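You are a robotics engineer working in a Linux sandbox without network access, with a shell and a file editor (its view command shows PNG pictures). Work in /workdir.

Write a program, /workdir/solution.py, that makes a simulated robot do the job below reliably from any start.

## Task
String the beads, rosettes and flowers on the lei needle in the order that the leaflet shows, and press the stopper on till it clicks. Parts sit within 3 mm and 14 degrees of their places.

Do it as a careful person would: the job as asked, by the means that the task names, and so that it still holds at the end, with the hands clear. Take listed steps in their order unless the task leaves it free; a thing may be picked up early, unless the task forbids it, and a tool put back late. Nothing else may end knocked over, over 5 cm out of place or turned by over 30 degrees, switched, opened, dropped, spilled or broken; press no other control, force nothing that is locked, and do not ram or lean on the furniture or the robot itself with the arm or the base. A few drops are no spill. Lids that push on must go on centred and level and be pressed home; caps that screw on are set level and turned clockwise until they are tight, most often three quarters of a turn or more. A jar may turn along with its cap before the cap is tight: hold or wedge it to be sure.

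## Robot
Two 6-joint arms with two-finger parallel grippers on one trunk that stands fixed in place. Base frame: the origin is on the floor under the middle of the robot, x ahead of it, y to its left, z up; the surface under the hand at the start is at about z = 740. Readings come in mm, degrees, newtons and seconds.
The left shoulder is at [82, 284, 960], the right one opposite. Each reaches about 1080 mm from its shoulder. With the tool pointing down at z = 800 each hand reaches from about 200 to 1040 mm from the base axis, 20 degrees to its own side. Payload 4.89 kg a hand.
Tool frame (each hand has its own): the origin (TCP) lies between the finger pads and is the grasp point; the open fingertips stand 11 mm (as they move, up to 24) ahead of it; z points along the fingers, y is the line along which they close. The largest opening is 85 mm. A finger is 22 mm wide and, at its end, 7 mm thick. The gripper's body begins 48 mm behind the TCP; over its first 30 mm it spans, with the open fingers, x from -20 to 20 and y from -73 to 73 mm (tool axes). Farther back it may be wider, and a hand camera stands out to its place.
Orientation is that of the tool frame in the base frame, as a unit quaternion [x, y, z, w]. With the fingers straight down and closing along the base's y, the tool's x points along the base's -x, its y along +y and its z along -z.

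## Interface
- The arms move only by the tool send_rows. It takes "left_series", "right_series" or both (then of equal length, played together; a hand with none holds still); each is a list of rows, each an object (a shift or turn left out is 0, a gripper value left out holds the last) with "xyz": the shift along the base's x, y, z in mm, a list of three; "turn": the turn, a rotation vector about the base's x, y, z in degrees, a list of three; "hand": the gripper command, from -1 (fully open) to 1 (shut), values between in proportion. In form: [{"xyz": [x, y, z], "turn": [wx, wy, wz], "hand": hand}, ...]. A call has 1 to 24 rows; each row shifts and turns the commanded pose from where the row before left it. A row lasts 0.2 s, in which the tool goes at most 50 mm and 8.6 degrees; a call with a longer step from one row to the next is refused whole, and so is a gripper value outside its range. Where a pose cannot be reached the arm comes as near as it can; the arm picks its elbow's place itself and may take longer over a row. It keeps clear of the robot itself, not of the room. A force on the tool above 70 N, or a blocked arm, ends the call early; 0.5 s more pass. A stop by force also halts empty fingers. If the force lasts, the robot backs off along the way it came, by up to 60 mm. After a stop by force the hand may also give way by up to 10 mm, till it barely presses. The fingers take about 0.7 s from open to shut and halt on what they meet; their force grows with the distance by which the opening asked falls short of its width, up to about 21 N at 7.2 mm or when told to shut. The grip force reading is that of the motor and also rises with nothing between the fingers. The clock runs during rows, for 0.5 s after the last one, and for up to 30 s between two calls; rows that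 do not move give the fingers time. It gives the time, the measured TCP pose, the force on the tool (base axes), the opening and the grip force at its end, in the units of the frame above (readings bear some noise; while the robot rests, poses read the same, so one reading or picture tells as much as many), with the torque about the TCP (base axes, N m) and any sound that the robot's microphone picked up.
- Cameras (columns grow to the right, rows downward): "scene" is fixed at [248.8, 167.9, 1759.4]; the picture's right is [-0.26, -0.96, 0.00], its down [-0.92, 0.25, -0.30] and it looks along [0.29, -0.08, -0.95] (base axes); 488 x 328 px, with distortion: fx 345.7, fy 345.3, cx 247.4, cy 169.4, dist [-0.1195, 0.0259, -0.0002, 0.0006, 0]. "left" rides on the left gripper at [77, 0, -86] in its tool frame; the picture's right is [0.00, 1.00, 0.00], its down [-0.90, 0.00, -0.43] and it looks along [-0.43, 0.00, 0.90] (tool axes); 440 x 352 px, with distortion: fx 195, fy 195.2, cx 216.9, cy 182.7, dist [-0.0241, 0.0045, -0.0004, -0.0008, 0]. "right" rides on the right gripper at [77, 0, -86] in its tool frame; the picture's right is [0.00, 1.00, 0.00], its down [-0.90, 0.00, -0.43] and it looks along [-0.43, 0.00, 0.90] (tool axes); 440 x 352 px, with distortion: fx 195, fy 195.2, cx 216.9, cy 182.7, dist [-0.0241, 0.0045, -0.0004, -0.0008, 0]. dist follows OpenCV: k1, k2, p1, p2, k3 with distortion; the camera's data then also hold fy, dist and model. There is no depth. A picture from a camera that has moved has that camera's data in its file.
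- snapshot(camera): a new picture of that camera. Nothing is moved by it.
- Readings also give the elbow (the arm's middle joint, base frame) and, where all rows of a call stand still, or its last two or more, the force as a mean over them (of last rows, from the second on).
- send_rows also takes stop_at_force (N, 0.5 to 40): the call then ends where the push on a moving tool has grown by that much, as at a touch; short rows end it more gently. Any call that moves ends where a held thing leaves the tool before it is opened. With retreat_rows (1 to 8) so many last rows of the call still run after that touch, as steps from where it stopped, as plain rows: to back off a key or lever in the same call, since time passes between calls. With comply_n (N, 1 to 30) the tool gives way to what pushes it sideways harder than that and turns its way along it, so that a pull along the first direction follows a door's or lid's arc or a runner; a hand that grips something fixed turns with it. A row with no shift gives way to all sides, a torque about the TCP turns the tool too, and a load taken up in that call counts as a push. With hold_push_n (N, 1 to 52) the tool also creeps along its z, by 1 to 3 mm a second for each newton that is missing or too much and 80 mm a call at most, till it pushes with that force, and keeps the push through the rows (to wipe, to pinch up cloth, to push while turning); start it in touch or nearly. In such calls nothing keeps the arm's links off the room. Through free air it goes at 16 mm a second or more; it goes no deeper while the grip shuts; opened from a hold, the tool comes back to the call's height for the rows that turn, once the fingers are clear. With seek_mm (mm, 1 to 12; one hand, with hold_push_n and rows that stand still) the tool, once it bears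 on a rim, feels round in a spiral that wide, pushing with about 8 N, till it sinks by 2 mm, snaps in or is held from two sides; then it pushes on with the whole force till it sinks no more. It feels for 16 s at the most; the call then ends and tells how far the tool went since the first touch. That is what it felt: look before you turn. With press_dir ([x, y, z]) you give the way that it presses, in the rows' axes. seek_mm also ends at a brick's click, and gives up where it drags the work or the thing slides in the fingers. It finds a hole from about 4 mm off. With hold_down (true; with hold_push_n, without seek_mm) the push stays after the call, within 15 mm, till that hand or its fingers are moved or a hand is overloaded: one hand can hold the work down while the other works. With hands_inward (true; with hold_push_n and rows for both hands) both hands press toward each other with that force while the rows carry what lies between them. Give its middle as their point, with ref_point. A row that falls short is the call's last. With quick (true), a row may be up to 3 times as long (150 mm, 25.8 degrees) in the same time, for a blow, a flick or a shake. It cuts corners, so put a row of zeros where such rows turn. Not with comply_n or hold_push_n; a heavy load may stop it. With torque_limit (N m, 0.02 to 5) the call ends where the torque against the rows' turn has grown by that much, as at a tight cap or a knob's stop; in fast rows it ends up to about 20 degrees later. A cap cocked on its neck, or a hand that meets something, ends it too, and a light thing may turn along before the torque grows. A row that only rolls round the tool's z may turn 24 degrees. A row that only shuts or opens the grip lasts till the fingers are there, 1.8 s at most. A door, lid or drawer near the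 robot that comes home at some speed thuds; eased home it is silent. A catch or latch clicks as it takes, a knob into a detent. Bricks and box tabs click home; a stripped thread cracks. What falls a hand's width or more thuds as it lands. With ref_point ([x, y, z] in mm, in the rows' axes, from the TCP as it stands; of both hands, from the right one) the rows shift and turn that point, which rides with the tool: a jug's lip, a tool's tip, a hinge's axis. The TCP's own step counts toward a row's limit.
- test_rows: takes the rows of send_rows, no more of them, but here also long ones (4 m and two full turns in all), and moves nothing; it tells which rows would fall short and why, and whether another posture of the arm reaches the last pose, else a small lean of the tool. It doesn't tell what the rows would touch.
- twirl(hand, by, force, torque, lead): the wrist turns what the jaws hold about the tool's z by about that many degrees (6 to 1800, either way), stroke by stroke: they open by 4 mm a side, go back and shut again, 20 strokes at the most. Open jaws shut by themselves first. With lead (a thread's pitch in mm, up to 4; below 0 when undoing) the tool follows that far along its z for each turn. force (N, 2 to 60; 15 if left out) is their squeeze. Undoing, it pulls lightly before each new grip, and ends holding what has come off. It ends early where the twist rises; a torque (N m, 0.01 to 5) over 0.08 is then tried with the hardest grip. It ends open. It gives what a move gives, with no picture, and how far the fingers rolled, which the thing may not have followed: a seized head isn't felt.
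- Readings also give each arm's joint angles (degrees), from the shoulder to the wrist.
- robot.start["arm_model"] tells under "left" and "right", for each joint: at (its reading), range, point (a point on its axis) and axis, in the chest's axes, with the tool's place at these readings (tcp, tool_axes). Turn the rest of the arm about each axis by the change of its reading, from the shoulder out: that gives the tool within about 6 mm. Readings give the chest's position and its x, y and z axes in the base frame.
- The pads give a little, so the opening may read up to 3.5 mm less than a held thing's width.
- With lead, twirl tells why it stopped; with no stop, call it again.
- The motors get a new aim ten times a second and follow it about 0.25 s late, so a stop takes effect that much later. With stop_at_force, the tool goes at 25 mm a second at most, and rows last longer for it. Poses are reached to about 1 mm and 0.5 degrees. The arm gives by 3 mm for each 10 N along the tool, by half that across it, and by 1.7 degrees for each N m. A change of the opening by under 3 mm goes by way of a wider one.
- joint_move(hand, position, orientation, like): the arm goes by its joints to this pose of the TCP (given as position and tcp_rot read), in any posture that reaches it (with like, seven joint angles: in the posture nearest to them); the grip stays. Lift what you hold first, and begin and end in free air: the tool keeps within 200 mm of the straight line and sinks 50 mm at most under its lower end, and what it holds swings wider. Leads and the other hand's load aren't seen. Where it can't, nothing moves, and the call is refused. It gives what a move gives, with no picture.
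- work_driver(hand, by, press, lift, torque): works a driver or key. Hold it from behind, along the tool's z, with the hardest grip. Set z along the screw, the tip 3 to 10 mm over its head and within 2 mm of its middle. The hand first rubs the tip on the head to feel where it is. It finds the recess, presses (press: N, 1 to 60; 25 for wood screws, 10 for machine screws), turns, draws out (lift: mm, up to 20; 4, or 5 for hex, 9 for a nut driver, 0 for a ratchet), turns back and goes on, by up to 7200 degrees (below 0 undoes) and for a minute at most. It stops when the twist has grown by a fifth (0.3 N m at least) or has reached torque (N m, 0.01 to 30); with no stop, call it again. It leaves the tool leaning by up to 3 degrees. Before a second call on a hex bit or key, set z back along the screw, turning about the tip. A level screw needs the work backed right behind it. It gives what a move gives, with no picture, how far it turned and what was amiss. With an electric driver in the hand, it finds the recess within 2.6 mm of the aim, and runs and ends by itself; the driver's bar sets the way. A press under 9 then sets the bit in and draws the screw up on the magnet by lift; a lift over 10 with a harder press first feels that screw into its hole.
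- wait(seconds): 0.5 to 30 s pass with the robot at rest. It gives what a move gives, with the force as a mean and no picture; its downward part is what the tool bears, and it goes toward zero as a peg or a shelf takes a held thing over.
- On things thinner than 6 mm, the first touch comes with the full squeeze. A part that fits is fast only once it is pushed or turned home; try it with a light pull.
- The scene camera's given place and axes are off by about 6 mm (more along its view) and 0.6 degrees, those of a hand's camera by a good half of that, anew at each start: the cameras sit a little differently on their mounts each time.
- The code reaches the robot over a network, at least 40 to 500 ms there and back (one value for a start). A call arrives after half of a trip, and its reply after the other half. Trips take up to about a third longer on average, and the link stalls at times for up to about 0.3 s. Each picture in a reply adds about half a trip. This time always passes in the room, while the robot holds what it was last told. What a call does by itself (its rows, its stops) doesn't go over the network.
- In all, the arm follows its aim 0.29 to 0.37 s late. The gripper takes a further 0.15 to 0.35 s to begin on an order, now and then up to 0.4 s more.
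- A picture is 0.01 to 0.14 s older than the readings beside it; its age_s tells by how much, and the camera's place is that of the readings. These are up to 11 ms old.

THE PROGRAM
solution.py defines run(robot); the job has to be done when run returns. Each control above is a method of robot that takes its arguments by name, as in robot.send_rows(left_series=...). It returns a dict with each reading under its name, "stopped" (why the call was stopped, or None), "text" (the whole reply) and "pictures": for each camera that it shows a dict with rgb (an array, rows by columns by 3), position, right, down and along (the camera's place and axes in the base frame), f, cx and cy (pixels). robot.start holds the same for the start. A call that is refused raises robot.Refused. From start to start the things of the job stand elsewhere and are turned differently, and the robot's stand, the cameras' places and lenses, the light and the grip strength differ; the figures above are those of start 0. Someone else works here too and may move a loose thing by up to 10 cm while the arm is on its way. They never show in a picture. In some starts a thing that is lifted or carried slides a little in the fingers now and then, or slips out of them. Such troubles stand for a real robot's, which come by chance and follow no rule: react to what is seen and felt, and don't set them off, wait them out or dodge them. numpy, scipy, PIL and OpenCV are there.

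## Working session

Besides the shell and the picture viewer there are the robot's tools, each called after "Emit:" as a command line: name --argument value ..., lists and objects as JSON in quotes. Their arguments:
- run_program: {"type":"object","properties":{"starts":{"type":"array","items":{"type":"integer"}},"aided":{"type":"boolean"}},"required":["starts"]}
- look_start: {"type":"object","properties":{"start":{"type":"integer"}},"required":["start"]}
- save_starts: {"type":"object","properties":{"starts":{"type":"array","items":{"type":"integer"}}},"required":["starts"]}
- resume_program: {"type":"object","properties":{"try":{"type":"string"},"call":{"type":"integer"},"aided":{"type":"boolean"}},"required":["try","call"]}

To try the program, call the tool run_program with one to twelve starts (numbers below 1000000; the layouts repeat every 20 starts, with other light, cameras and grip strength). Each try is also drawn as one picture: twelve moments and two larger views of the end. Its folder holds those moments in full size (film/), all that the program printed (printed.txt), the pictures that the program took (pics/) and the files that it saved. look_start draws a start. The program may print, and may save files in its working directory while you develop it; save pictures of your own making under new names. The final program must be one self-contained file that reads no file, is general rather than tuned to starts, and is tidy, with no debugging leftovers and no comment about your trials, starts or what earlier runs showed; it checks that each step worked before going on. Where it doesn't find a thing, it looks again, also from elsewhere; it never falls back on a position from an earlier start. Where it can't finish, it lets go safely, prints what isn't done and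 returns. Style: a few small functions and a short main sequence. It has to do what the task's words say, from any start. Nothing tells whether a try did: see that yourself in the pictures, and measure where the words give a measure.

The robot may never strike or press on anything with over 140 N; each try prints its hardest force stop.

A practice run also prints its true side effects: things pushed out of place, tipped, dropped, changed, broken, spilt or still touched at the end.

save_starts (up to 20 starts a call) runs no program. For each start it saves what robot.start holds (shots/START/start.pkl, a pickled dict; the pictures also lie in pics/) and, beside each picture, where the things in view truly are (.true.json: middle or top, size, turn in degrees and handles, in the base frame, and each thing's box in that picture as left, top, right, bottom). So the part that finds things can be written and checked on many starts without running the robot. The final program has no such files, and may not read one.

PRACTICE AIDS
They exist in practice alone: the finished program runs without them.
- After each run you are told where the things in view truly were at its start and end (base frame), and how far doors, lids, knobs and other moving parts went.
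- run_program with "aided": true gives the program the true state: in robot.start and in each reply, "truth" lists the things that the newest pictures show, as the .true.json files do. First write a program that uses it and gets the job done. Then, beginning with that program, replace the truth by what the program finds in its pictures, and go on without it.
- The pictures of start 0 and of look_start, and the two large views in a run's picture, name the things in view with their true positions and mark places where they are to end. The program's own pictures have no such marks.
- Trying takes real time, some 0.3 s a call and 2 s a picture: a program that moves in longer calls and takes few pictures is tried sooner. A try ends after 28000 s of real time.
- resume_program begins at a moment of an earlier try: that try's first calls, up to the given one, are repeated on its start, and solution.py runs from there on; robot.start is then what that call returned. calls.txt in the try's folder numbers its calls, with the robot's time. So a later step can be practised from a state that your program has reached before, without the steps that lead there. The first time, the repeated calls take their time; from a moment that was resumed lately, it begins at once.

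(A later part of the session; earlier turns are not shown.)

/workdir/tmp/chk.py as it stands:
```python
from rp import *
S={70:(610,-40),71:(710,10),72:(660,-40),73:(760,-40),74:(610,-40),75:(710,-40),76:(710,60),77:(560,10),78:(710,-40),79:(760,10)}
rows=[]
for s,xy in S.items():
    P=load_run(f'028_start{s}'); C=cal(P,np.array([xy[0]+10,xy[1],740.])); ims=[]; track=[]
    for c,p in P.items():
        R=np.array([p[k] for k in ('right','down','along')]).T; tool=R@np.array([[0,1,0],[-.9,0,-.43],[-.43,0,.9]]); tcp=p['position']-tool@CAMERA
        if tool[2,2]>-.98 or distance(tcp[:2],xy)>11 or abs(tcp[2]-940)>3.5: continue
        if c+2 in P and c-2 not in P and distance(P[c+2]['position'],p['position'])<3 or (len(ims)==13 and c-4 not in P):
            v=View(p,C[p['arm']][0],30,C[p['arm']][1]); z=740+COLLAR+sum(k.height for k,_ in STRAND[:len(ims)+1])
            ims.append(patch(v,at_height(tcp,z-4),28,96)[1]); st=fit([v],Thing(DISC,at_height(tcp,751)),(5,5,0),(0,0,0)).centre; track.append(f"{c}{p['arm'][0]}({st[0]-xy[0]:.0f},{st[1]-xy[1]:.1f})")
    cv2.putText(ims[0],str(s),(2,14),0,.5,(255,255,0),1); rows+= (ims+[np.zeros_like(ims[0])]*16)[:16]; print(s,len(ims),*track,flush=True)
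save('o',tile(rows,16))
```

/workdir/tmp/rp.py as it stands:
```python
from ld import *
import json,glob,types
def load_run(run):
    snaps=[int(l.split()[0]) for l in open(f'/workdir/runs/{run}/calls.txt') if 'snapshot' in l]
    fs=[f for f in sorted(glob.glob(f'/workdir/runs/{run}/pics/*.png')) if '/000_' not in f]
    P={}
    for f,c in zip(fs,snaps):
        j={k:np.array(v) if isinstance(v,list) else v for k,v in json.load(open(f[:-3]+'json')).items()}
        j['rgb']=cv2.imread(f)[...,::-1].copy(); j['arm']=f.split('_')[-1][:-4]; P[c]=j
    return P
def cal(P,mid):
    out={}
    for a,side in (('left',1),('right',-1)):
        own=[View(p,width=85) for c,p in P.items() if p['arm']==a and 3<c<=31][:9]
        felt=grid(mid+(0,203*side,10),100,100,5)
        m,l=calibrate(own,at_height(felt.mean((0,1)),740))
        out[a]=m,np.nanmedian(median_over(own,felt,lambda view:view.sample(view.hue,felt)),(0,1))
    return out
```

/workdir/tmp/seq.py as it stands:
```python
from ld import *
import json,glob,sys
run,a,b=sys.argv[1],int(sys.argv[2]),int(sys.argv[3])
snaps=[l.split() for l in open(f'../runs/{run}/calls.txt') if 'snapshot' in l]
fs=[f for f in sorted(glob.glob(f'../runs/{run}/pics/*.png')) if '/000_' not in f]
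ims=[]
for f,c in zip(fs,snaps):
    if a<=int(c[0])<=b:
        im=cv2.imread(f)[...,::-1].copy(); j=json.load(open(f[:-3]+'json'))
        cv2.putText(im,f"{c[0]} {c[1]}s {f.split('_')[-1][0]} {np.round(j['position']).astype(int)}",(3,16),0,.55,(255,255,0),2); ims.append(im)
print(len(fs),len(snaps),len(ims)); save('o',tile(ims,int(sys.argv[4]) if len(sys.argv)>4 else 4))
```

View /workdir/tmp/o.png

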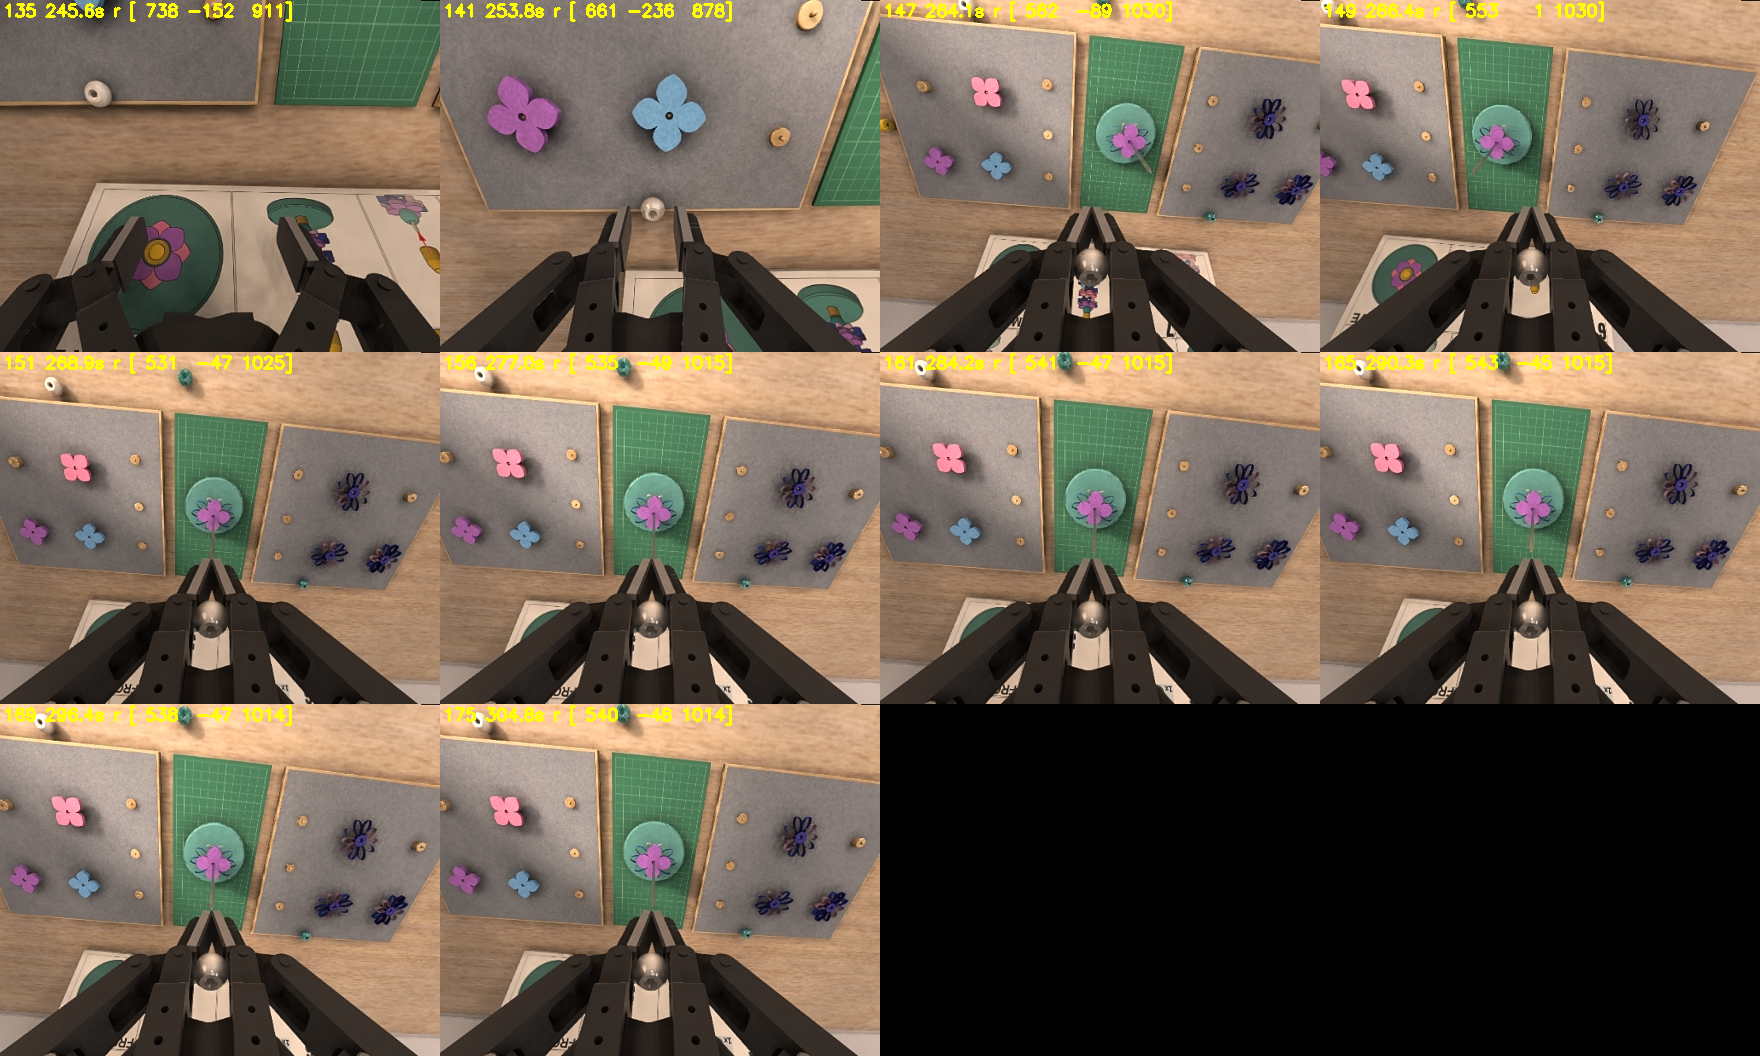

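```bash
cd /workdir; awk '$2>=330 && $2<480' runs/034_start114/calls.txt | tr '\n' ';' | sed 's/ s send_rows/r/g; s/ s snapshot/S/g'; echo; cd tmp; python seq.py 034_start114 179 212 4; sed -n '560,1141p' ../solution.py
```

```text
192 330.1r;193 331.7r;194 332.0S;195 334.0r;196 338.8r;197 341.9r;198 343.5r;199 345.3r;200 346.6r;201 346.9S;202 348.2r;203 351.1r;204 353.6r;205 353.9S;206 354.3S;207 356.1r;208 356.4S;209 356.8S;210 358.7r;211 359.2S;212 359.6S;213 361.6r;214 361.9S;215 362.2S;216 364.0r;217 364.3S;218 364.7S;219 383.0r;220 385.0r;221 385.3S;222 388.3r;223 392.1r;224 392.4S;225 394.6r;226 394.9S;227 398.5r;228 398.8S;229 403.8r;230 404.1S;231 407.9r;232 408.1S;233 411.5r;234 411.8S;235 419.3r;236 422.8r;237 424.2r;238 425.5r;239 425.8S;240 428.0r;241 429.7r;242 431.4r;243 433.0r;244 439.0r;245 441.1r;246 444.8r;247 446.0r;248 447.6r;249 449.3r;250 453.9r;251 457.1r;252 457.4S;253 459.0r;254 459.3S;255 461.3r;256 461.6S;257 463.8r;258 465.2r;259 466.5r;260 467.7r;261 468.0S;262 470.2r;263 472.1r;264 473.7r;265 475.4r;266 478.6r;267 478.9S;
190 190 10
LOW_LOOKS = [(-10, 230, 130, -50, -20), (-40, 290, 140, -85, 10), (-40, 250, 150, -20, 20), (-30, 200, 130, 60, 0)]
LATTICE = np.array(list(product((0, 0.5, 1), repeat=3)))


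class Bench:
    """The table as the hand cameras show it, and the ways across it."""

    def __init__(self, robot):
        self.arms = [Arm(robot, "left"), Arm(robot, "right")]
        self.table, self.middle, self.stand, self.mat, self.leaflet = 740.0, None, None, None, None
        self.plates, self.loose, self.strung = [], [], []
        self.tried_spots, self.failed_grips = [], []

    @property
    def tip(self):
        return at_height(self.stand.centre, self.table + TIP)

    @property
    def stack_top(self):
        return self.table + COLLAR + sum(kind.height for kind in self.strung)

    @property
    def highest_flat(self):
        """The highest flat part on the needle as it is to lie, if there is one."""
        level = self.stack_top
        for kind, yaw in reversed(STRAND[:len(self.strung)]):
            level -= kind.height
            if kind.flat:
                kind = kind if kind is ROSETTE else replace(kind, bore=False)  # a bead may hide a flower's bore
                return Thing(kind, at_height(self.tip, level + kind.height / 2), about_z(self.mat.yaw + yaw))
        return None

    def look_with_both(self, poses, origin, attempt=0):
        """Each arm's views from these poses, mirrored for the right one; each attempt stands elsewhere."""
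        views, origin = [[], []], origin + (-45 * (attempt % 3), 0, 25 * (attempt % 2))
        for pose in poses:
            move_both(*self.arms, [shifted(np.multiply(pose, (1, side, 1, side, 1)), origin) for side in (1, -1)])
            for arm, own in zip(self.arms, views):
                own.append(arm.look())
        return views

    def find_mat(self):
        ground = grid(np.array([700.0, 0.0, self.table]), 400, 500, 5)
        for pose in ((520, 200, 310, 0, 0), (440, 330, 380, 0, 10), (600, 150, 330, 0, -10)):
            green = [(view.sample(view.hue, ground)[..., 0] < -0.25) & (view.sample(view.unhidden, ground) > 0.99)
                     for view in sum(self.look_with_both([pose], self.table * UP), [])]
            cover = cv2.blur(np.float32(np.any(green, axis=0)), (25, 51))
            if cover.max() > 0.55:
                return ground[cover > 0.95 * cover.max()].mean(0)
        raise Trouble("the needle stand's mat is not in sight")

    def first_look(self, attempt):
        """Finds the kit, each camera's mount and colour cast, the table's height and all the parts."""
        self.middle, levels = self.find_mat(), []
        views = self.look_with_both(LOW_LOOKS + HIGH_LOOKS, self.middle, attempt)
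        for arm, own in zip(self.arms, views):
            felt = grid(self.middle + (0, 203 * arm.side, 10), 100, 100, 5)
            arm.mount, level = calibrate(own, at_height(felt.mean((0, 1)), self.table))
            arm.cast = np.nanmedian(median_over(own, felt, lambda view: view.sample(view.hue, felt)), (0, 1))
            levels.append(level)
            for view in own:
                view.cast = arm.cast
        self.table = self.middle[2] = np.mean(levels)
        self.find_furnishings(views[0][len(LOW_LOOKS):] + views[1][len(LOW_LOOKS):])
        self.find_loose(sum(views, []))

    def look_again(self, attempt):
        views = sum(self.look_with_both(HIGH_LOOKS, self.middle, attempt), [])
        self.find_furnishings(views)
        self.find_loose(views)

    def find_stand(self, views):
        """Places the stand by the rim of its foot, wherever it is near the mat."""
        places = grid(self.middle + 11 * UP, 160, 200, 5).reshape(-1, 3)
        level = np.tile(np.eye(3), (len(places), 1, 1))
        guess = places[np.argmax(sum(agreement(view, DISC, places, level, 4) for view in views))]
        stand = fit(views, Thing(DISC, guess), (6, 6, 0), (0, 0, 0))
        if np.sort(stand.score)[-2] < 0.25:
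            raise Trouble("the needle stand is not in sight")
        self.stand = stand

    def find_plate(self, views, kind, offset):
        """The best of several fits of the mat or a board, which lies about so far from the middle."""
        fits = [fit(views, Thing(kind, self.middle + offset), (far, far, 0), (0, 0, 30), 2) for far in (40, 110, 110)]
        return max(fits, key=lambda plate: plate.score.sum())

    def find_furnishings(self, views):
        """Places the stand, and the leaflet, the mat and the boards with their half sizes."""
        self.find_stand(views)
        leaning = Thing(PAPER, self.middle + (252, 0, 134), Rotation.from_euler("y", -60, degrees=True))
        self.leaflet = fit(views, leaning, (30, 150, 0), (0, 0, 8), 2)
        self.mat = self.find_plate(views, MAT, 3 * UP)
        self.plates = [(self.leaflet, (158, 216, 3)), (self.mat, (125, 60, 0))]
        self.plates += [(self.find_plate(views, FELT, (0, aside, 10)), (126, 128.5, 0)) for aside in (203, -203)]
        if np.sort(self.mat.score)[-2] < 0.3:
            raise Trouble("the mat's edges are not in sight")

    def find_loose(self, views):
        """Places the pegs and as many parts of each kind as are still to be strung."""
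        self.loose, wanted = [], [kind for kind, _ in STRAND[len(self.strung):]] + 14 * [PEG]
        for kind in dict.fromkeys(wanted):
            found = [thing for thing in spots(views, kind, self.middle) if self.plausible(thing)]
            found.sort(key=self.promise, reverse=True)
            self.loose += found[:wanted.count(kind)]

    def promise(self, thing):
        """A spot's score, which shrinks each time that a hand has gone there in vain."""
        return thing.score * 0.4 ** sum(distance(thing.centre, place) < 15 for place in self.tried_spots)

    def plausible(self, thing):
        """Whether a spot is clear enough, and neither a print on the leaflet nor on the needle."""
        _, along, out = self.leaflet.turn.inv().apply(at_height(thing.centre, self.table) - self.leaflet.centre)
        printed = out < 2 and abs(along) < 215 - 0.6 * out
        clear = thing.score > (0.04 if thing.kind is PEG else 0.02)
        return clear and not printed and distance(thing.centre[:2], self.tip[:2]) > 25

    def obstacles(self):
        """Balls (x, y, z, radius) that stand for the needle, its stand and load, loose things and plates' edges."""
        foot = at_height(self.tip, self.table)
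        balls = [(*foot + z * UP, 7) for z in np.arange(20, TIP + 1, 4)]
        balls += [(*foot + point + 12 * UP, 4) for point in np.vstack([circle(39, 36), circle(28, 18), circle(15, 9)])]
        balls += [(*at_height(foot + point, z), 5) for point in circle(25, 16)
                  for z in np.arange(self.stack_top, self.table + COLLAR + 14, -9)]
        balls += [(*thing.centre, thing.kind.extent) for thing in self.loose]
        balls += [(*plate.centre + point, 0) for plate, (x, y, _) in self.plates
                  for point in plate.turn.apply(rectangle(x, y))]
        return np.array(balls)

    def room(self, arm, boxes):
        """A function that tells how far a pose keeps these boxes from everything, and from the end of the reach."""
        balls = self.obstacles()
        skin = (boxes[:, :1] + LATTICE * (boxes[:, 1:] - boxes[:, :1])).reshape(-1, 3)

        def room_at(pose):
            turn = attitude(*pose[3:]).as_matrix()
            points = pose[:3] + skin @ turn.T
            free = [arm.reach_left(pose), points[:, 2].min() - self.table,
                    np.min(gaps((balls[:, :3] - pose[:3]) @ turn, boxes) - balls[:, 3])]
            for plate, (x, y, z) in self.plates:
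                slab = np.array([[(-x, -y, -80), (x, y, z)]])
                free.append(gaps((points - plate.centre) @ plate.turn.as_matrix(), slab).min())
            return min(free)
        return room_at

    def go(self, arm, goal, opening=None):
        """Takes the hand to the goal by the lowest way that is free."""
        opening = arm.opening if opening is None else opening
        room = self.room(arm, hand_boxes(max(opening, arm.width), arm.width if arm.held else 0, arm.held))
        ends = [(end[:3], room(end)) for end in (arm.aim, goal)]

        def lifted(pose, height, back):
            return shifted(pose, max(height - pose[2], 0) * UP + back * unit(at_height(arm.base - pose[:3], 0)))

        def shortfall(route):
            legs = [np.linspace(a, b, 2 + int(distance(a, b) / 12)) for a, b in zip([arm.aim] + route, route)]
            return max(min(10, *(free + 0.15 * distance(pose[:3], end) for end, free in ends)) - room(pose)
                       for pose in np.vstack(legs))

        routes = [[goal]] + [[lifted(arm.aim, height, back), lifted(goal, height, back), goal]
                             for height in self.table + np.array([100, 205, 250]) for back in (0, 30, 70)]
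        route = next((route for route in routes if shortfall(route) < 1), None) or min(routes, key=shortfall)
        rows = [row for pose in route for row in arm.rows_to(pose, 30.0 if arm.held else 45.0) + [{}]]
        rows[0].update(arm.hand_row(opening))
        if not arm.send(rows):
            arm.barred.append(goal)
            raise Trouble(f"the {arm.name} hand was held up on its way")

    def park(self, arm):
        goal = np.array([self.middle[0] - 110, 400 * arm.side, self.table + 230, -45 * arm.side, 0])
        if distance(goal, arm.aim) > 20:
            self.go(arm, goal)

    def arm_for(self, thing):
        """The arm that best reaches both the thing and the needle; the other one makes way."""
        over_needle = np.r_[self.tip + 44 * UP, 0, 0]
        other, arm = sorted(self.arms,
                            key=lambda arm: min(arm.reach_left(over_needle), 20) - distance(thing.centre, arm.base))
        self.park(other)
        return arm


# ---------------------------------------------------------------- fetching a part

PITCHES = np.arange(-60, 31, 5)
PITCHED = np.array([attitude(0, pitch).as_matrix() for pitch in PITCHES])
ON_EDGE = Rotation.from_euler("x", 90, degrees=True)
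SLANT = 25  # at this pitch the needle passes beside the gripper's body, so a part can be taken right down


def tilt(kind, axis):
    """The angle by which a part with this axis is off standing; only the stopper has a right way up."""
    return np.degrees(np.arccos(np.clip(axis[..., 2] if kind is STOPPER else np.abs(axis[..., 2]), -1, 1)))


def righting(kind, axis):
    """The pitch that best stands up a part with this axis in the tool frame, and how awkward that is."""
    cost = tilt(kind, PITCHED @ axis) + 0.2 * np.abs(PITCHES)
    return PITCHES[np.argmin(cost)], cost.min()


def viewpoints(bench, arm, point):
    """Free poses from which the hand's camera sees the point, each from as new a side as is handy."""
    room, balls = bench.room(arm, hand_boxes(85, 0)), bench.obstacles()
    offsets, options, taken = balls[:, :3] - point, [], []
    for yaw, pitch, ahead, aside in product(range(-120, 121, 30), (0, 20, 40), (0.03, 0.42), (0, 0.56, -0.56)):
        sight = np.array([-ahead, aside, 1])
        back = -attitude(yaw, pitch).apply(unit(sight))
        along = offsets @ back
        clear = (np.linalg.norm(offsets - along[:, None] * back, axis=1) - balls[:, 3])[along > 14].min(initial=12)
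        for depth in (130, 155, 190, 240):
            if room(pose := pose_with(CAMERA + depth * sight, point, yaw, pitch)) > 10:
                options.append((0.6 * depth + 0.25 * abs(yaw) + 0.8 * pitch - 8 * clear, pose, back))
                break

    def cost(option):
        alike = [max(55 - np.degrees(np.arccos(min(option[2] @ back, 1))), 0) for back in taken]
        return option[0] + 0.2 * abs(option[1][3] - arm.aim[3]) + 0.04 * np.sum(np.square(alike))

    while options:
        options.sort(key=cost)
        _, pose, back = options.pop(0)
        taken.append(back)
        yield pose
    raise Trouble("there is no way to look closely at a part")


def best_tilted(bench, views, standing):
    """The best fit of the part as it may lean or lie or, being flat, stand on its edge."""
    kind = standing.kind
    fits = [fit_part(views, standing, (3, 3, 3), 25 if kind.flat else 150) for _ in range(3)]
    if kind.flat:
        centre, on_edge = at_height(standing.centre, bench.table + 5 + kind.width / 2), ON_EDGE * about_z(kind.narrow)
        fits += [fit(views, Thing(kind, centre, about_z(yaw) * on_edge), (20, 20, 6), (0, 0, 40))
                 for yaw in (0, 45, 90, 135)]
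    return max(fits, key=lambda part: part.score.sum())


def three_views(bench, arm, poses):
    for pose in islice(poses, 3):
        bench.go(arm, pose, 85.0)
        yield arm.look()


def inspect(bench, arm, guess):
    """Looks closely at a part from three sides, or six if it does not stand, and gives its pose."""
    poses, kind, views = viewpoints(bench, arm, guess.centre), guess.kind, []
    for _ in range(2):
        views += three_views(bench, arm, poses)
        standing = fit_part(views, Thing(kind, guess.centre), (6, 6, 9), (0, 0, 120 * kind.flat))
        part = best_tilted(bench, views, standing)
        if part.score.mean() < standing.score.mean() + 0.035 or tilt(kind, part.axis) < 10 - 3 * kind.flat:
            part = standing
            break
    if np.median(part.score) < kind.sure:
        raise Trouble(f"the {kind.name} is not where it was")
    return part


def grip_options(bench, part):
    """Ways to grip the part, handiest first: how awkward each is, the part's width across it, and the pose."""
    kind, options = part.kind, []
    yaws = [(yaw, 2 * kind.extent if kind.flat else kind.width) for yaw in np.arange(-135, 136, 7.5)]
    if kind.flat and tilt(kind, part.axis) < 50:
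        yaws += [(wrap(part.yaw + angle), kind.width) for angle in range(kind.narrow, 360, kind.period)]
    failed = [yaw for place, yaw in bench.failed_grips if distance(place, part.centre) < 12]
    for (yaw, width), pitch in product(yaws, (0, 10, -10, SLANT, -25, -40)):
        cost = 0.06 * abs(yaw) + 0.5 * abs(pitch) + 70 * (width != kind.width) + 999 * (abs(yaw) > 140)
        cost += sum(50 for other in failed if abs(other - yaw) < 30)
        standing_pitch, deepest = 0, 4.5 + 0.05 * abs(pitch) * kind.flat
        if tilt(kind, part.axis) > 1:
            standing_pitch, awkward = righting(kind, attitude(yaw, pitch).inv().apply(part.axis))
            cost += (1 + 2 * kind.flat) * awkward
        elif kind.flat and pitch == SLANT and bench.tip[2] - bench.stack_top > 80:
            cost -= 45
        for aside, depth in product((0, 3, -3, 6, -6), np.arange(deepest, 1.4, -0.75 if kind.flat else -1.5)):
            off_centre = (1.5 + 5 * kind.flat) * abs(aside) + 5 * (deepest - depth)
            fall = -aside * np.sin(np.radians(standing_pitch))  # when it is set down, as a finger lands first
            options.append((cost + off_centre + 3 * fall, width, (aside, 0, fingertip(width) - depth), yaw, pitch))
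    for cost, width, local, yaw, pitch in sorted(options):
        yield cost, width, pose_with(local, part.centre, yaw, pitch)


def choose_grip(bench, arm, part):
    """The handiest free pose in which to close the fingers on the part, and the part's width there."""
    best, least, rooms = None, np.inf, {}
    for cost, width, pose in grip_options(bench, part):
        if cost >= least:
            break
        if width not in rooms:
            boxes = hand_boxes(width + 12, width)
            rooms[width] = bench.room(arm, boxes), bench.room(arm, boxes + [(-3, -3, 0), (3, 3, 0)])
        room, spare_room = rooms[width]
        cost += 40 * max(1 - room(pose), 0)
        if cost < least and room(pose) > -2:
            cost += 5 * max(1 - spare_room(pose), 0) + 10 * max(4 - room(backed_off(pose)), 0)
            if cost < least:
                best, least = (pose, width), cost
    if best is None:
        raise Trouble(f"the fingers have no room at the {part.kind.name}")
    return best


def take_up(arm, part):
    """Shuts the fingers on the part and lifts it a little; lets go if it has flipped or brings something along."""
    arm.grip(0.0)
    if arm.width > 0.7 * part.kind.width:
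        arm.held = arm.to_tool(part)
        arm.held.centre[1] = 0
        arm.move(shifted(arm.aim, 14 * UP), 5)
        if arm.load < 2.3:
            return
        arm.move(shifted(arm.aim, -13 * UP), 5)
    arm.release()
    raise Trouble(f"the {part.kind.name} does not come away cleanly")


def pick(bench, arm, part):
    """Grips the part and lifts it; True if it is held so that it can be threaded."""
    kind, (pose, width) = part.kind, choose_grip(bench, arm, part)
    bench.go(arm, backed_off(pose), width + 12)
    arm.move(backed_off(pose, 14), 10)
    arm.trim(0.8)
    if not is_still_there(arm.look(), part, 3):
        raise Trouble(f"the {kind.name} has moved")
    bench.failed_grips.append((part.centre, pose[3]))
    if not arm.move(pose, 3, stop_at_force=4):
        if distance(arm.position, pose[:3]) > 3:
            raise Trouble(f"the fingers met something beside the {kind.name}")
        arm.move(backed_off(arm.aim, 2))
    elif kind.flat:
        arm.trim(1.2)
    take_up(arm, part)
    arm.move(shifted(backed_off(pose), 8 * UP), 12)
    bench.failed_grips.pop()
    if kind.flat and part.centre[2] > bench.table + 18:
        bench.loose.append(Thing(PEG, at_height(part.centre, bench.table + 14)))
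    return tilt(kind, part.axis) < 1 and width == kind.width and abs(arm.width - width) < 3


def set_down(bench, arm):
    """Stands the held part, as upright as the wrist allows, on a free place of the table."""
    held, balls = arm.held, bench.obstacles()[:, :3]
    pitch, awkward = righting(held.kind, held.axis)
    yaw = 90 * arm.side * (pitch < -20 or awkward > 30)  # what cannot be stood up at least comes to lie another way
    room = bench.room(arm, hand_boxes(arm.width + 12, arm.width, held))
    near_side = np.array([bench.middle[0] - 215, 0.5 * bench.middle[1] + 110 * arm.side, bench.table])

    def freedom(place):
        return min(distance(balls, place).min(), 90) + room(pose_with(held.centre, place + 80 * UP, yaw, pitch))

    place = max(grid(near_side, 30, 90, 30).reshape(-1, 3), key=freedom)
    pose = pose_with(held.centre, place + (held.kind.height / 2 - 3) * UP, yaw, pitch)
    bench.go(arm, shifted(pose, 45 * UP))
    arm.move(shifted(pose, 20 * UP), 5, stop_at_force=4)
    if not arm.move(pose, 1.2, stop_at_force=2.5):
        arm.move(shifted(arm.aim, 0.7 * UP))
    bench.loose.insert(0, Thing(held.kind, place + held.kind.height / 2 * UP))
    arm.release()
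    arm.move(shifted(arm.aim, 45 * UP), 15)


def fetch(bench, kind):
    """Gets a part of this kind into a hand, upright; one that lies badly is first stood on a free place."""
    for _ in range(5):
        guess = next((thing for thing in bench.loose if thing.kind is kind), None)
        if guess is None:
            raise Trouble(f"no {kind.name} is in sight")
        arm = bench.arm_for(guess)
        bench.tried_spots.append(guess.centre)
        part = inspect(bench, arm, guess)
        bench.loose = [thing for thing in bench.loose
                       if thing is not guess and distance(thing.centre[:2], part.centre[:2]) > 8]
        if pick(bench, arm, part):
            return arm
        set_down(bench, arm)
    raise Trouble(f"the {kind.name} does not stand up")


# ---------------------------------------------------------------- threading

POKES = [*np.zeros((2, 3)), *about_z(30).apply(circle(1.5, 6)), *circle(2.7, 6)]  # places round the tip to try


def over_needle(bench, arm, gap, yaw, pitch, offset=(0, 0, 0)):
    """The pose in which the held part's underside is so far above the needle's tip."""
    centre = bench.tip + about_z(yaw).apply(offset) + (arm.held.kind.height / 2 + gap) * UP
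    return pose_with(arm.held.centre, centre, yaw, pitch)


def approach_needle(bench, arm, yaw, pitch):
    """Measures the stand from both sides, brings the held part over the tip and gives the view from there."""
    sides = [over_needle(bench, arm, 22, yaw, 0, (25, aside, 0)) for aside in (45, -45)]
    expected, views = bench.tip, []
    for pose in sorted(sides, key=lambda pose: distance(pose, arm.aim)):
        while arm.reach_left(pose) < 5:
            pose = shifted(pose, 5 * unit(at_height(arm.base - pose[:3], 0)))
        bench.go(arm, pose)
        views.append(arm.look())
    bench.find_stand(views)
    if distance(bench.tip, expected) < 12:
        bench.go(arm, over_needle(bench, arm, 16, yaw, pitch))
        if is_still_there(view := arm.look(), bench.stand, 4):
            return view
    raise Trouble("the needle stand has moved")


def held_as_seen(arm, view):
    """The held part, moved to where the view shows it if it has clearly slid along the finger pads."""
    held = arm.to_base(arm.held)
    places = held.centre + np.arange(-12, 12.1, 0.25)[:, None] * heading(arm.pose[3])
    scores = agreement(view, held.kind, places, np.tile(held.turn.as_matrix(), (len(places), 1, 1)), 0.9)
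    seen = Thing(held.kind, places[np.argmax(scores)], held.turn, scores.max())
    slide = view.apart(seen.centre, held.centre) if seen.score > 0.35 else 0
    if (held.kind.flat and seen.score < 0.25) or slide > 6.5 or abs(arm.width - held.kind.width) > 3:
        raise Trouble(f"the {held.kind.name} has shifted too far in the fingers")
    return arm.to_tool(seen) if slide > 2.2 else arm.held


def set_on_needle(bench, arm, part_yaw):
    """Feels the held part's hole onto the tip, with the part turned as it is to lie."""
    kind, yaw, pitch = arm.held.kind, -5.0 * arm.side, righting(arm.held.kind, arm.held.axis)[0]
    if kind.flat:
        yaw += wrap(arm.pose[3] + part_yaw - arm.to_base(arm.held).yaw - yaw, kind.period)
    held_as_seen(arm, approach_needle(bench, arm, yaw, pitch))
    depth = 6 if kind is STOPPER else 13
    for poke in POKES:
        if arm.move(over_needle(bench, arm, 6, yaw, pitch, poke), 3, stop_at_force=3.5):
            arm.trim(0.4)
            if arm.move(over_needle(bench, arm, -depth, yaw, pitch, poke), 1, stop_at_force=3.5):
                return
        higher = bench.tip[2] + kind.height / 2 - arm.to_base(arm.held).centre[2]  # as the touch tells
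        if abs(higher) > 2:
            arm.held.centre += arm.turn.apply(np.clip(higher, -7, 7) * UP, inverse=True)
        arm.move(np.r_[at_height(arm.aim, over_needle(bench, arm, 10, yaw, pitch)[2]), arm.aim[3:]], 5)
        arm.held = held_as_seen(arm, arm.look())
    raise Trouble(f"the {kind.name} does not go onto the needle")


def depth_left(bench, arm):
    """How far the hand may sink before the part or a finger nears the stack, or the tip nears the gripper's body."""
    held, fingers = arm.to_base(arm.held), arm.turn.apply(UP)
    corners = arm.position + arm.turn.apply([(x, 0, fingertip(arm.width)) for x in (11, -11)])
    under_fingers = bench.stack_top - GLASS.height * (held.kind is ROSETTE)  # round a rosette they pass the bead
    tip_room = (74 if arm.aim[4] > SLANT - 3 else 36) + (bench.tip - arm.position) @ fingers
    return min(held.centre[2] - held.kind.height / 2 - bench.stack_top - 1.5,
               corners[:, 2].min() - under_fingers - 3, tip_room / -fingers[2])


def look_down_needle(bench, arm):
    bench.go(arm, np.r_[bench.tip + 44 * UP, arm.aim[3], 0])
    return arm.look()


def lies_on_top(bench, arm, kind):
    """Whether, seen from above, this part hides what lay uppermost on the needle."""
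    view, level = look_down_needle(bench, arm), bench.stack_top + (13 if kind is STOPPER else -1)
    ring, below = at_height(bench.tip, level) + circle(5.0)[None], bench.strung[-1] if bench.strung else BRASS
    own, other = (np.median(view.sample(miscolour(view, each), ring)[0], axis=0) for each in (kind, below))
    if kind is STOPPER:  # its gloss dulls its hue, but the bead below is not at all yellow
        return other[1] < -0.24 or any(each.clicked for each in bench.arms)
    return np.linalg.norm(own) < np.linalg.norm(other)


def leave_needle(bench, arm):
    arm.move(np.r_[at_height(arm.aim, max(arm.aim[2], bench.tip[2] + 44)), arm.aim[3:]], 20)


def thread(bench, arm, part_yaw):
    """Takes the held part down the needle as far as the hand can go, lets go and checks the result."""
    kind = arm.held.kind
    set_on_needle(bench, arm, part_yaw)
    if kind is STOPPER:
        arm.move(shifted(arm.aim, -10 * UP), 0.6, stop_at_force=20)
    else:
        arm.move(shifted(arm.aim, -depth_left(bench, arm) * UP), 5, stop_at_force=6)
    arm.release()
    leave_needle(bench, arm)
    if not lies_on_top(bench, arm, kind):
        raise Trouble(f"the {kind.name} does not show on the needle")


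def yaw_miss(bench, arm, wanted, within):
    """How far the part on the needle is turned from its place, or 0 if that is little; in doubt it looks closely."""
    def miss_in(views):
        miss = wrap(fit_part(views, wanted, (2, 2, 0), (0, 0, 25)).yaw - wanted.yaw, wanted.kind.period)
        return miss * (abs(miss) > within)

    if not miss_in([look_down_needle(bench, arm)]):
        return 0
    return miss_in(list(three_views(bench, arm, viewpoints(bench, arm, wanted.centre))))


def straighten(bench, attempt):
    """Checks the yaw of the highest flat part, which a bead can change by landing on it; turns it if it is off."""
    arm, wanted = min(bench.arms, key=lambda arm: distance(arm.position, bench.tip)), bench.highest_flat
    if wanted is None or not (off := yaw_miss(bench, arm, wanted, 8 + 2 * attempt)):
        return
    kind = wanted.kind
    hand_yaw = wrap(wanted.yaw + kind.narrow + 5 * arm.side, kind.period) - 5 * arm.side
    local = (0, 0, fingertip(kind.width) - (8 if kind is ROSETTE else -5.5))  # a flower has no room under it
    pose = pose_with(local, wanted.centre, hand_yaw + off, 35)
    bench.go(arm, np.r_[at_height(pose, bench.tip[2] + 44), pose[3:]], kind.width + 12)
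    if arm.move(shifted(pose, 12 * UP), 5, stop_at_force=4):
        arm.trim(0.6)
        if not arm.move(pose, 2, stop_at_force=3):
            arm.move(backed_off(arm.aim, 2))
        arm.grip(0.0)
        arm.move(shifted(arm.aim, 3 * UP))  # or it would drag the part below round with it
        arm.move(arm.aim + pose_with(local, wanted.centre, hand_yaw, 35) - pose)
        arm.release()
    leave_needle(bench, arm)
    raise Trouble(f"the {kind.name} lay {abs(off):.0f} degrees off its place")


def press_home(bench, attempt):
    """Unless the stopper has clicked, grips it from another side, which sets it straight, and presses again."""
    if any(arm.clicked for arm in bench.arms):
        return
    arm = bench.arm_for(bench.stand)
    pose = pose_with((fingertip(STOPPER.width) - 6) * UP, bench.tip, -90 * arm.side * (1 - attempt % 2))
    bench.go(arm, backed_off(pose, 22), STOPPER.width + 12)
    arm.trim(0.5)
    if arm.move(pose, 3, stop_at_force=4):
        arm.grip(0.0)
        arm.move(shifted(pose, -(8 + 2 * attempt) * UP), 0.6, stop_at_force=22 + 4 * attempt)
        arm.release()
    leave_needle(bench, arm)
    if not arm.clicked:
        raise Trouble("the stopper has not clicked")


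# ---------------------------------------------------------------- the job

def clear_hands(bench):
    """Backs the hands off, sets down what they hold and parks them."""
    for arm in bench.arms:
        if distance(arm.position[:2], bench.tip[:2]) < 20:
            leave_needle(bench, arm)
        elif arm.position[2] < bench.table + 50:
            arm.move(backed_off(arm.aim), 10)
        if arm.held:
            set_down(bench, arm)
        bench.park(arm)


def add_to_strand(bench, kind, yaw, attempt):
    """Gets one part onto the needle; after a mishap, begins with a fresh look at everything."""
    if attempt:
        clear_hands(bench)
        bench.look_again(attempt - 1)
        if lies_on_top(bench, bench.arm_for(bench.stand), kind):
            return
    thread(bench, fetch(bench, kind), bench.mat.yaw + yaw)


def persist(tries, step, *arguments):
    """Repeats a step until it works; the step is told the number of the attempt."""
    for attempt in range(tries - 1):
        try:
            return step(*arguments, attempt)
        except Trouble as trouble:
            print(f"Trying again: {trouble}.")
    return step(*arguments, tries - 1)


def run(robot):
    bench = Bench(robot)
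    try:
        persist(3, bench.first_look)
        for kind, yaw in STRAND:
            persist(8, add_to_strand, bench, kind, yaw)
            bench.strung.append(kind)
            if kind is not STOPPER:
                persist(4, straighten, bench)
        persist(3, press_home, bench)
    except (Trouble, robot.Refused) as trouble:
        print(f"Not done: {trouble}; {len(bench.strung)} of {len(STRAND)} parts are on the needle.")
    try:
        if bench.stand:
            persist(3, lambda attempt: clear_hands(bench))
    except (Trouble, robot.Refused) as trouble:
        print(f"The hands are not parked: {trouble}.")
```

View /workdir/tmp/o.png

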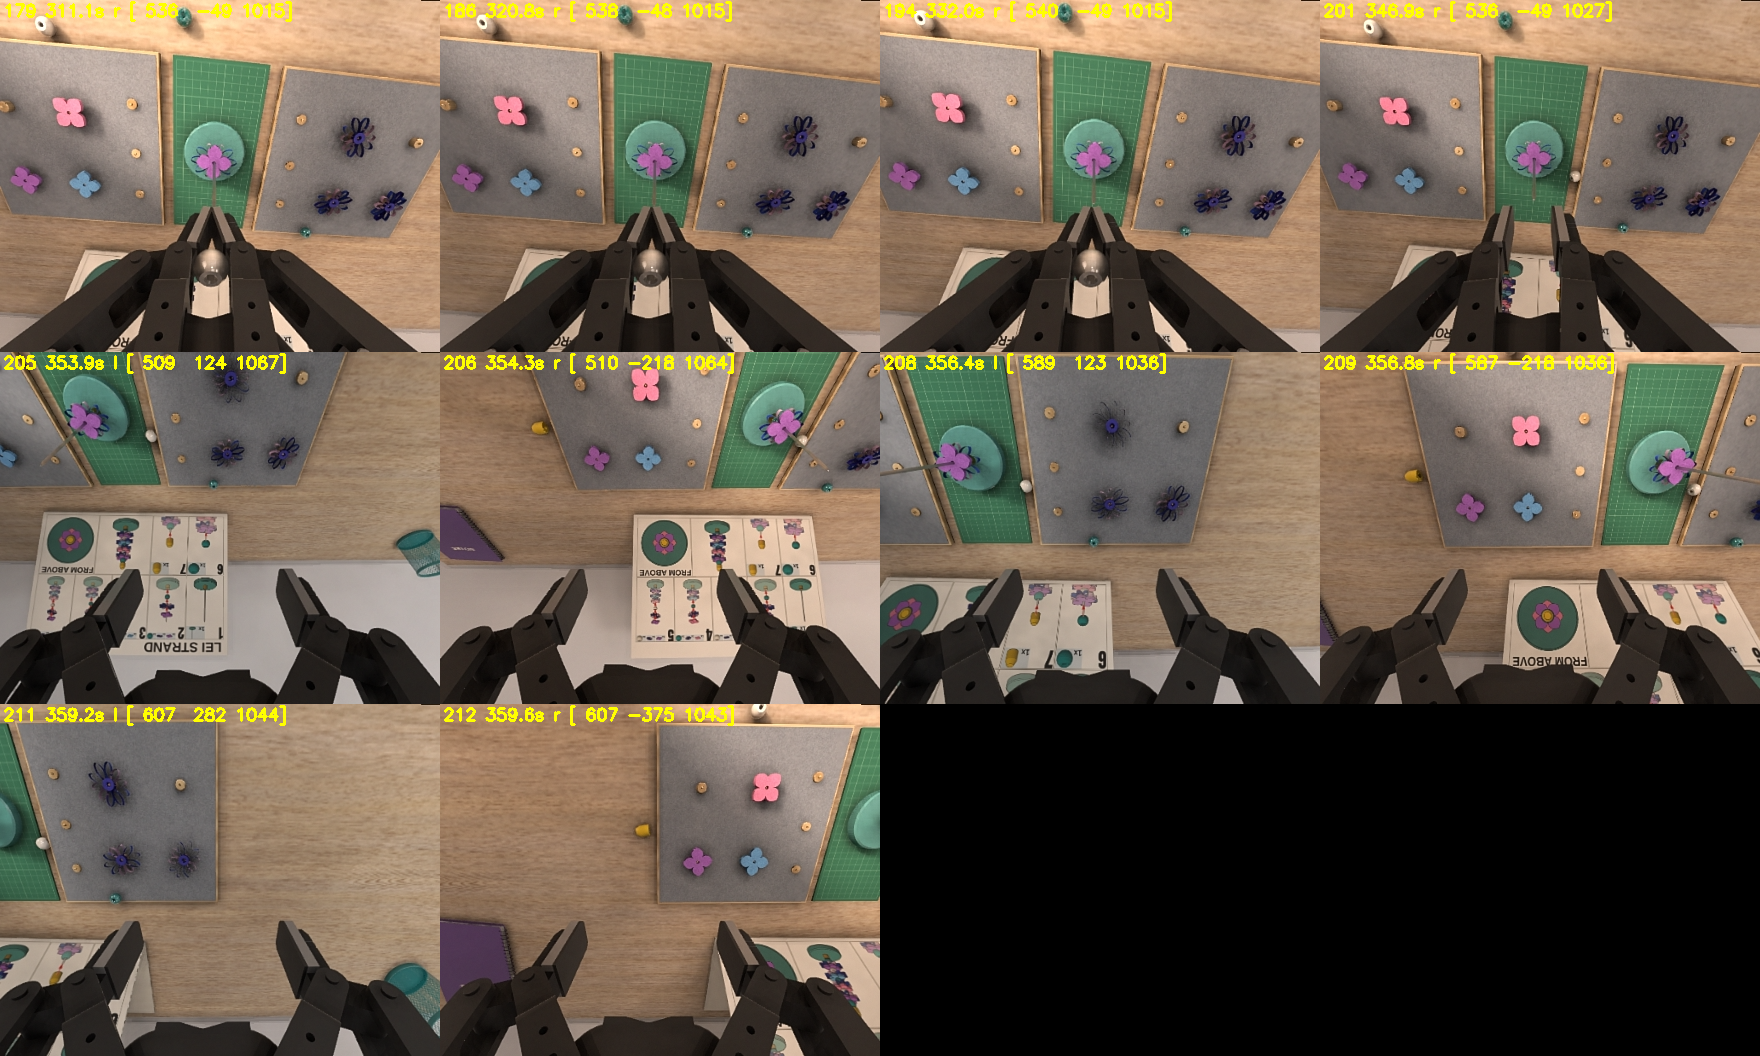

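```bash
cd /workdir/tmp; sed -e "s/for s,xy in S.items():/for s,xy in ((k+40,v) for k,v in S.items()):/; s/028_start/034_start/" chk.py > chk2.py; time python chk2.py 2>&1 | cut -c1-60
```

```text
110 12 94l(-1,0.6) 125r(-0,-0.6) 157r(0,-0.7) 188l(-1,0.6) 2
111 12 95l(-1,-1.8) 127r(0,-0.2) 159l(-2,-1.5) 203l(-2,-2.2)
112 12 92l(-1,1.0) 125r(-1,0.8) 157r(-1,-0.1) 236l(-1,0.9) 2
113 12 97l(-2,-0.1) 129r(-1,-0.9) 160r(-1,-1.4) 191l(-2,-0.3
114 12 92l(-1,-0.5) 127r(1,-1.5) 279r(1,-1.5) 331l(-0,-1.5) 
115 12 98l(-2,-0.4) 133r(-0,-1.2) 166l(-3,-1.1) 199l(-2,-1.5
116 12 94l(-0,-2.5) 127r(0,-0.4) 161l(-0,-2.9) 196l(-0,-3.5)
117 12 93l(-2,-1.4) 126r(-0,-0.7) 159r(0,-0.9) 212l(-2,-1.5)
118 12 100l(-1,-1.1) 130r(1,-1.1) 161r(1,-1.3) 194l(-1,-2.3)
119 12 125l(-1,1.0) 157r(-1,0.1) 189r(-1,-0.1) 224l(-1,1.8) 
real	1m10.660s
user	1m28.613s
sys	0m2.126s
```

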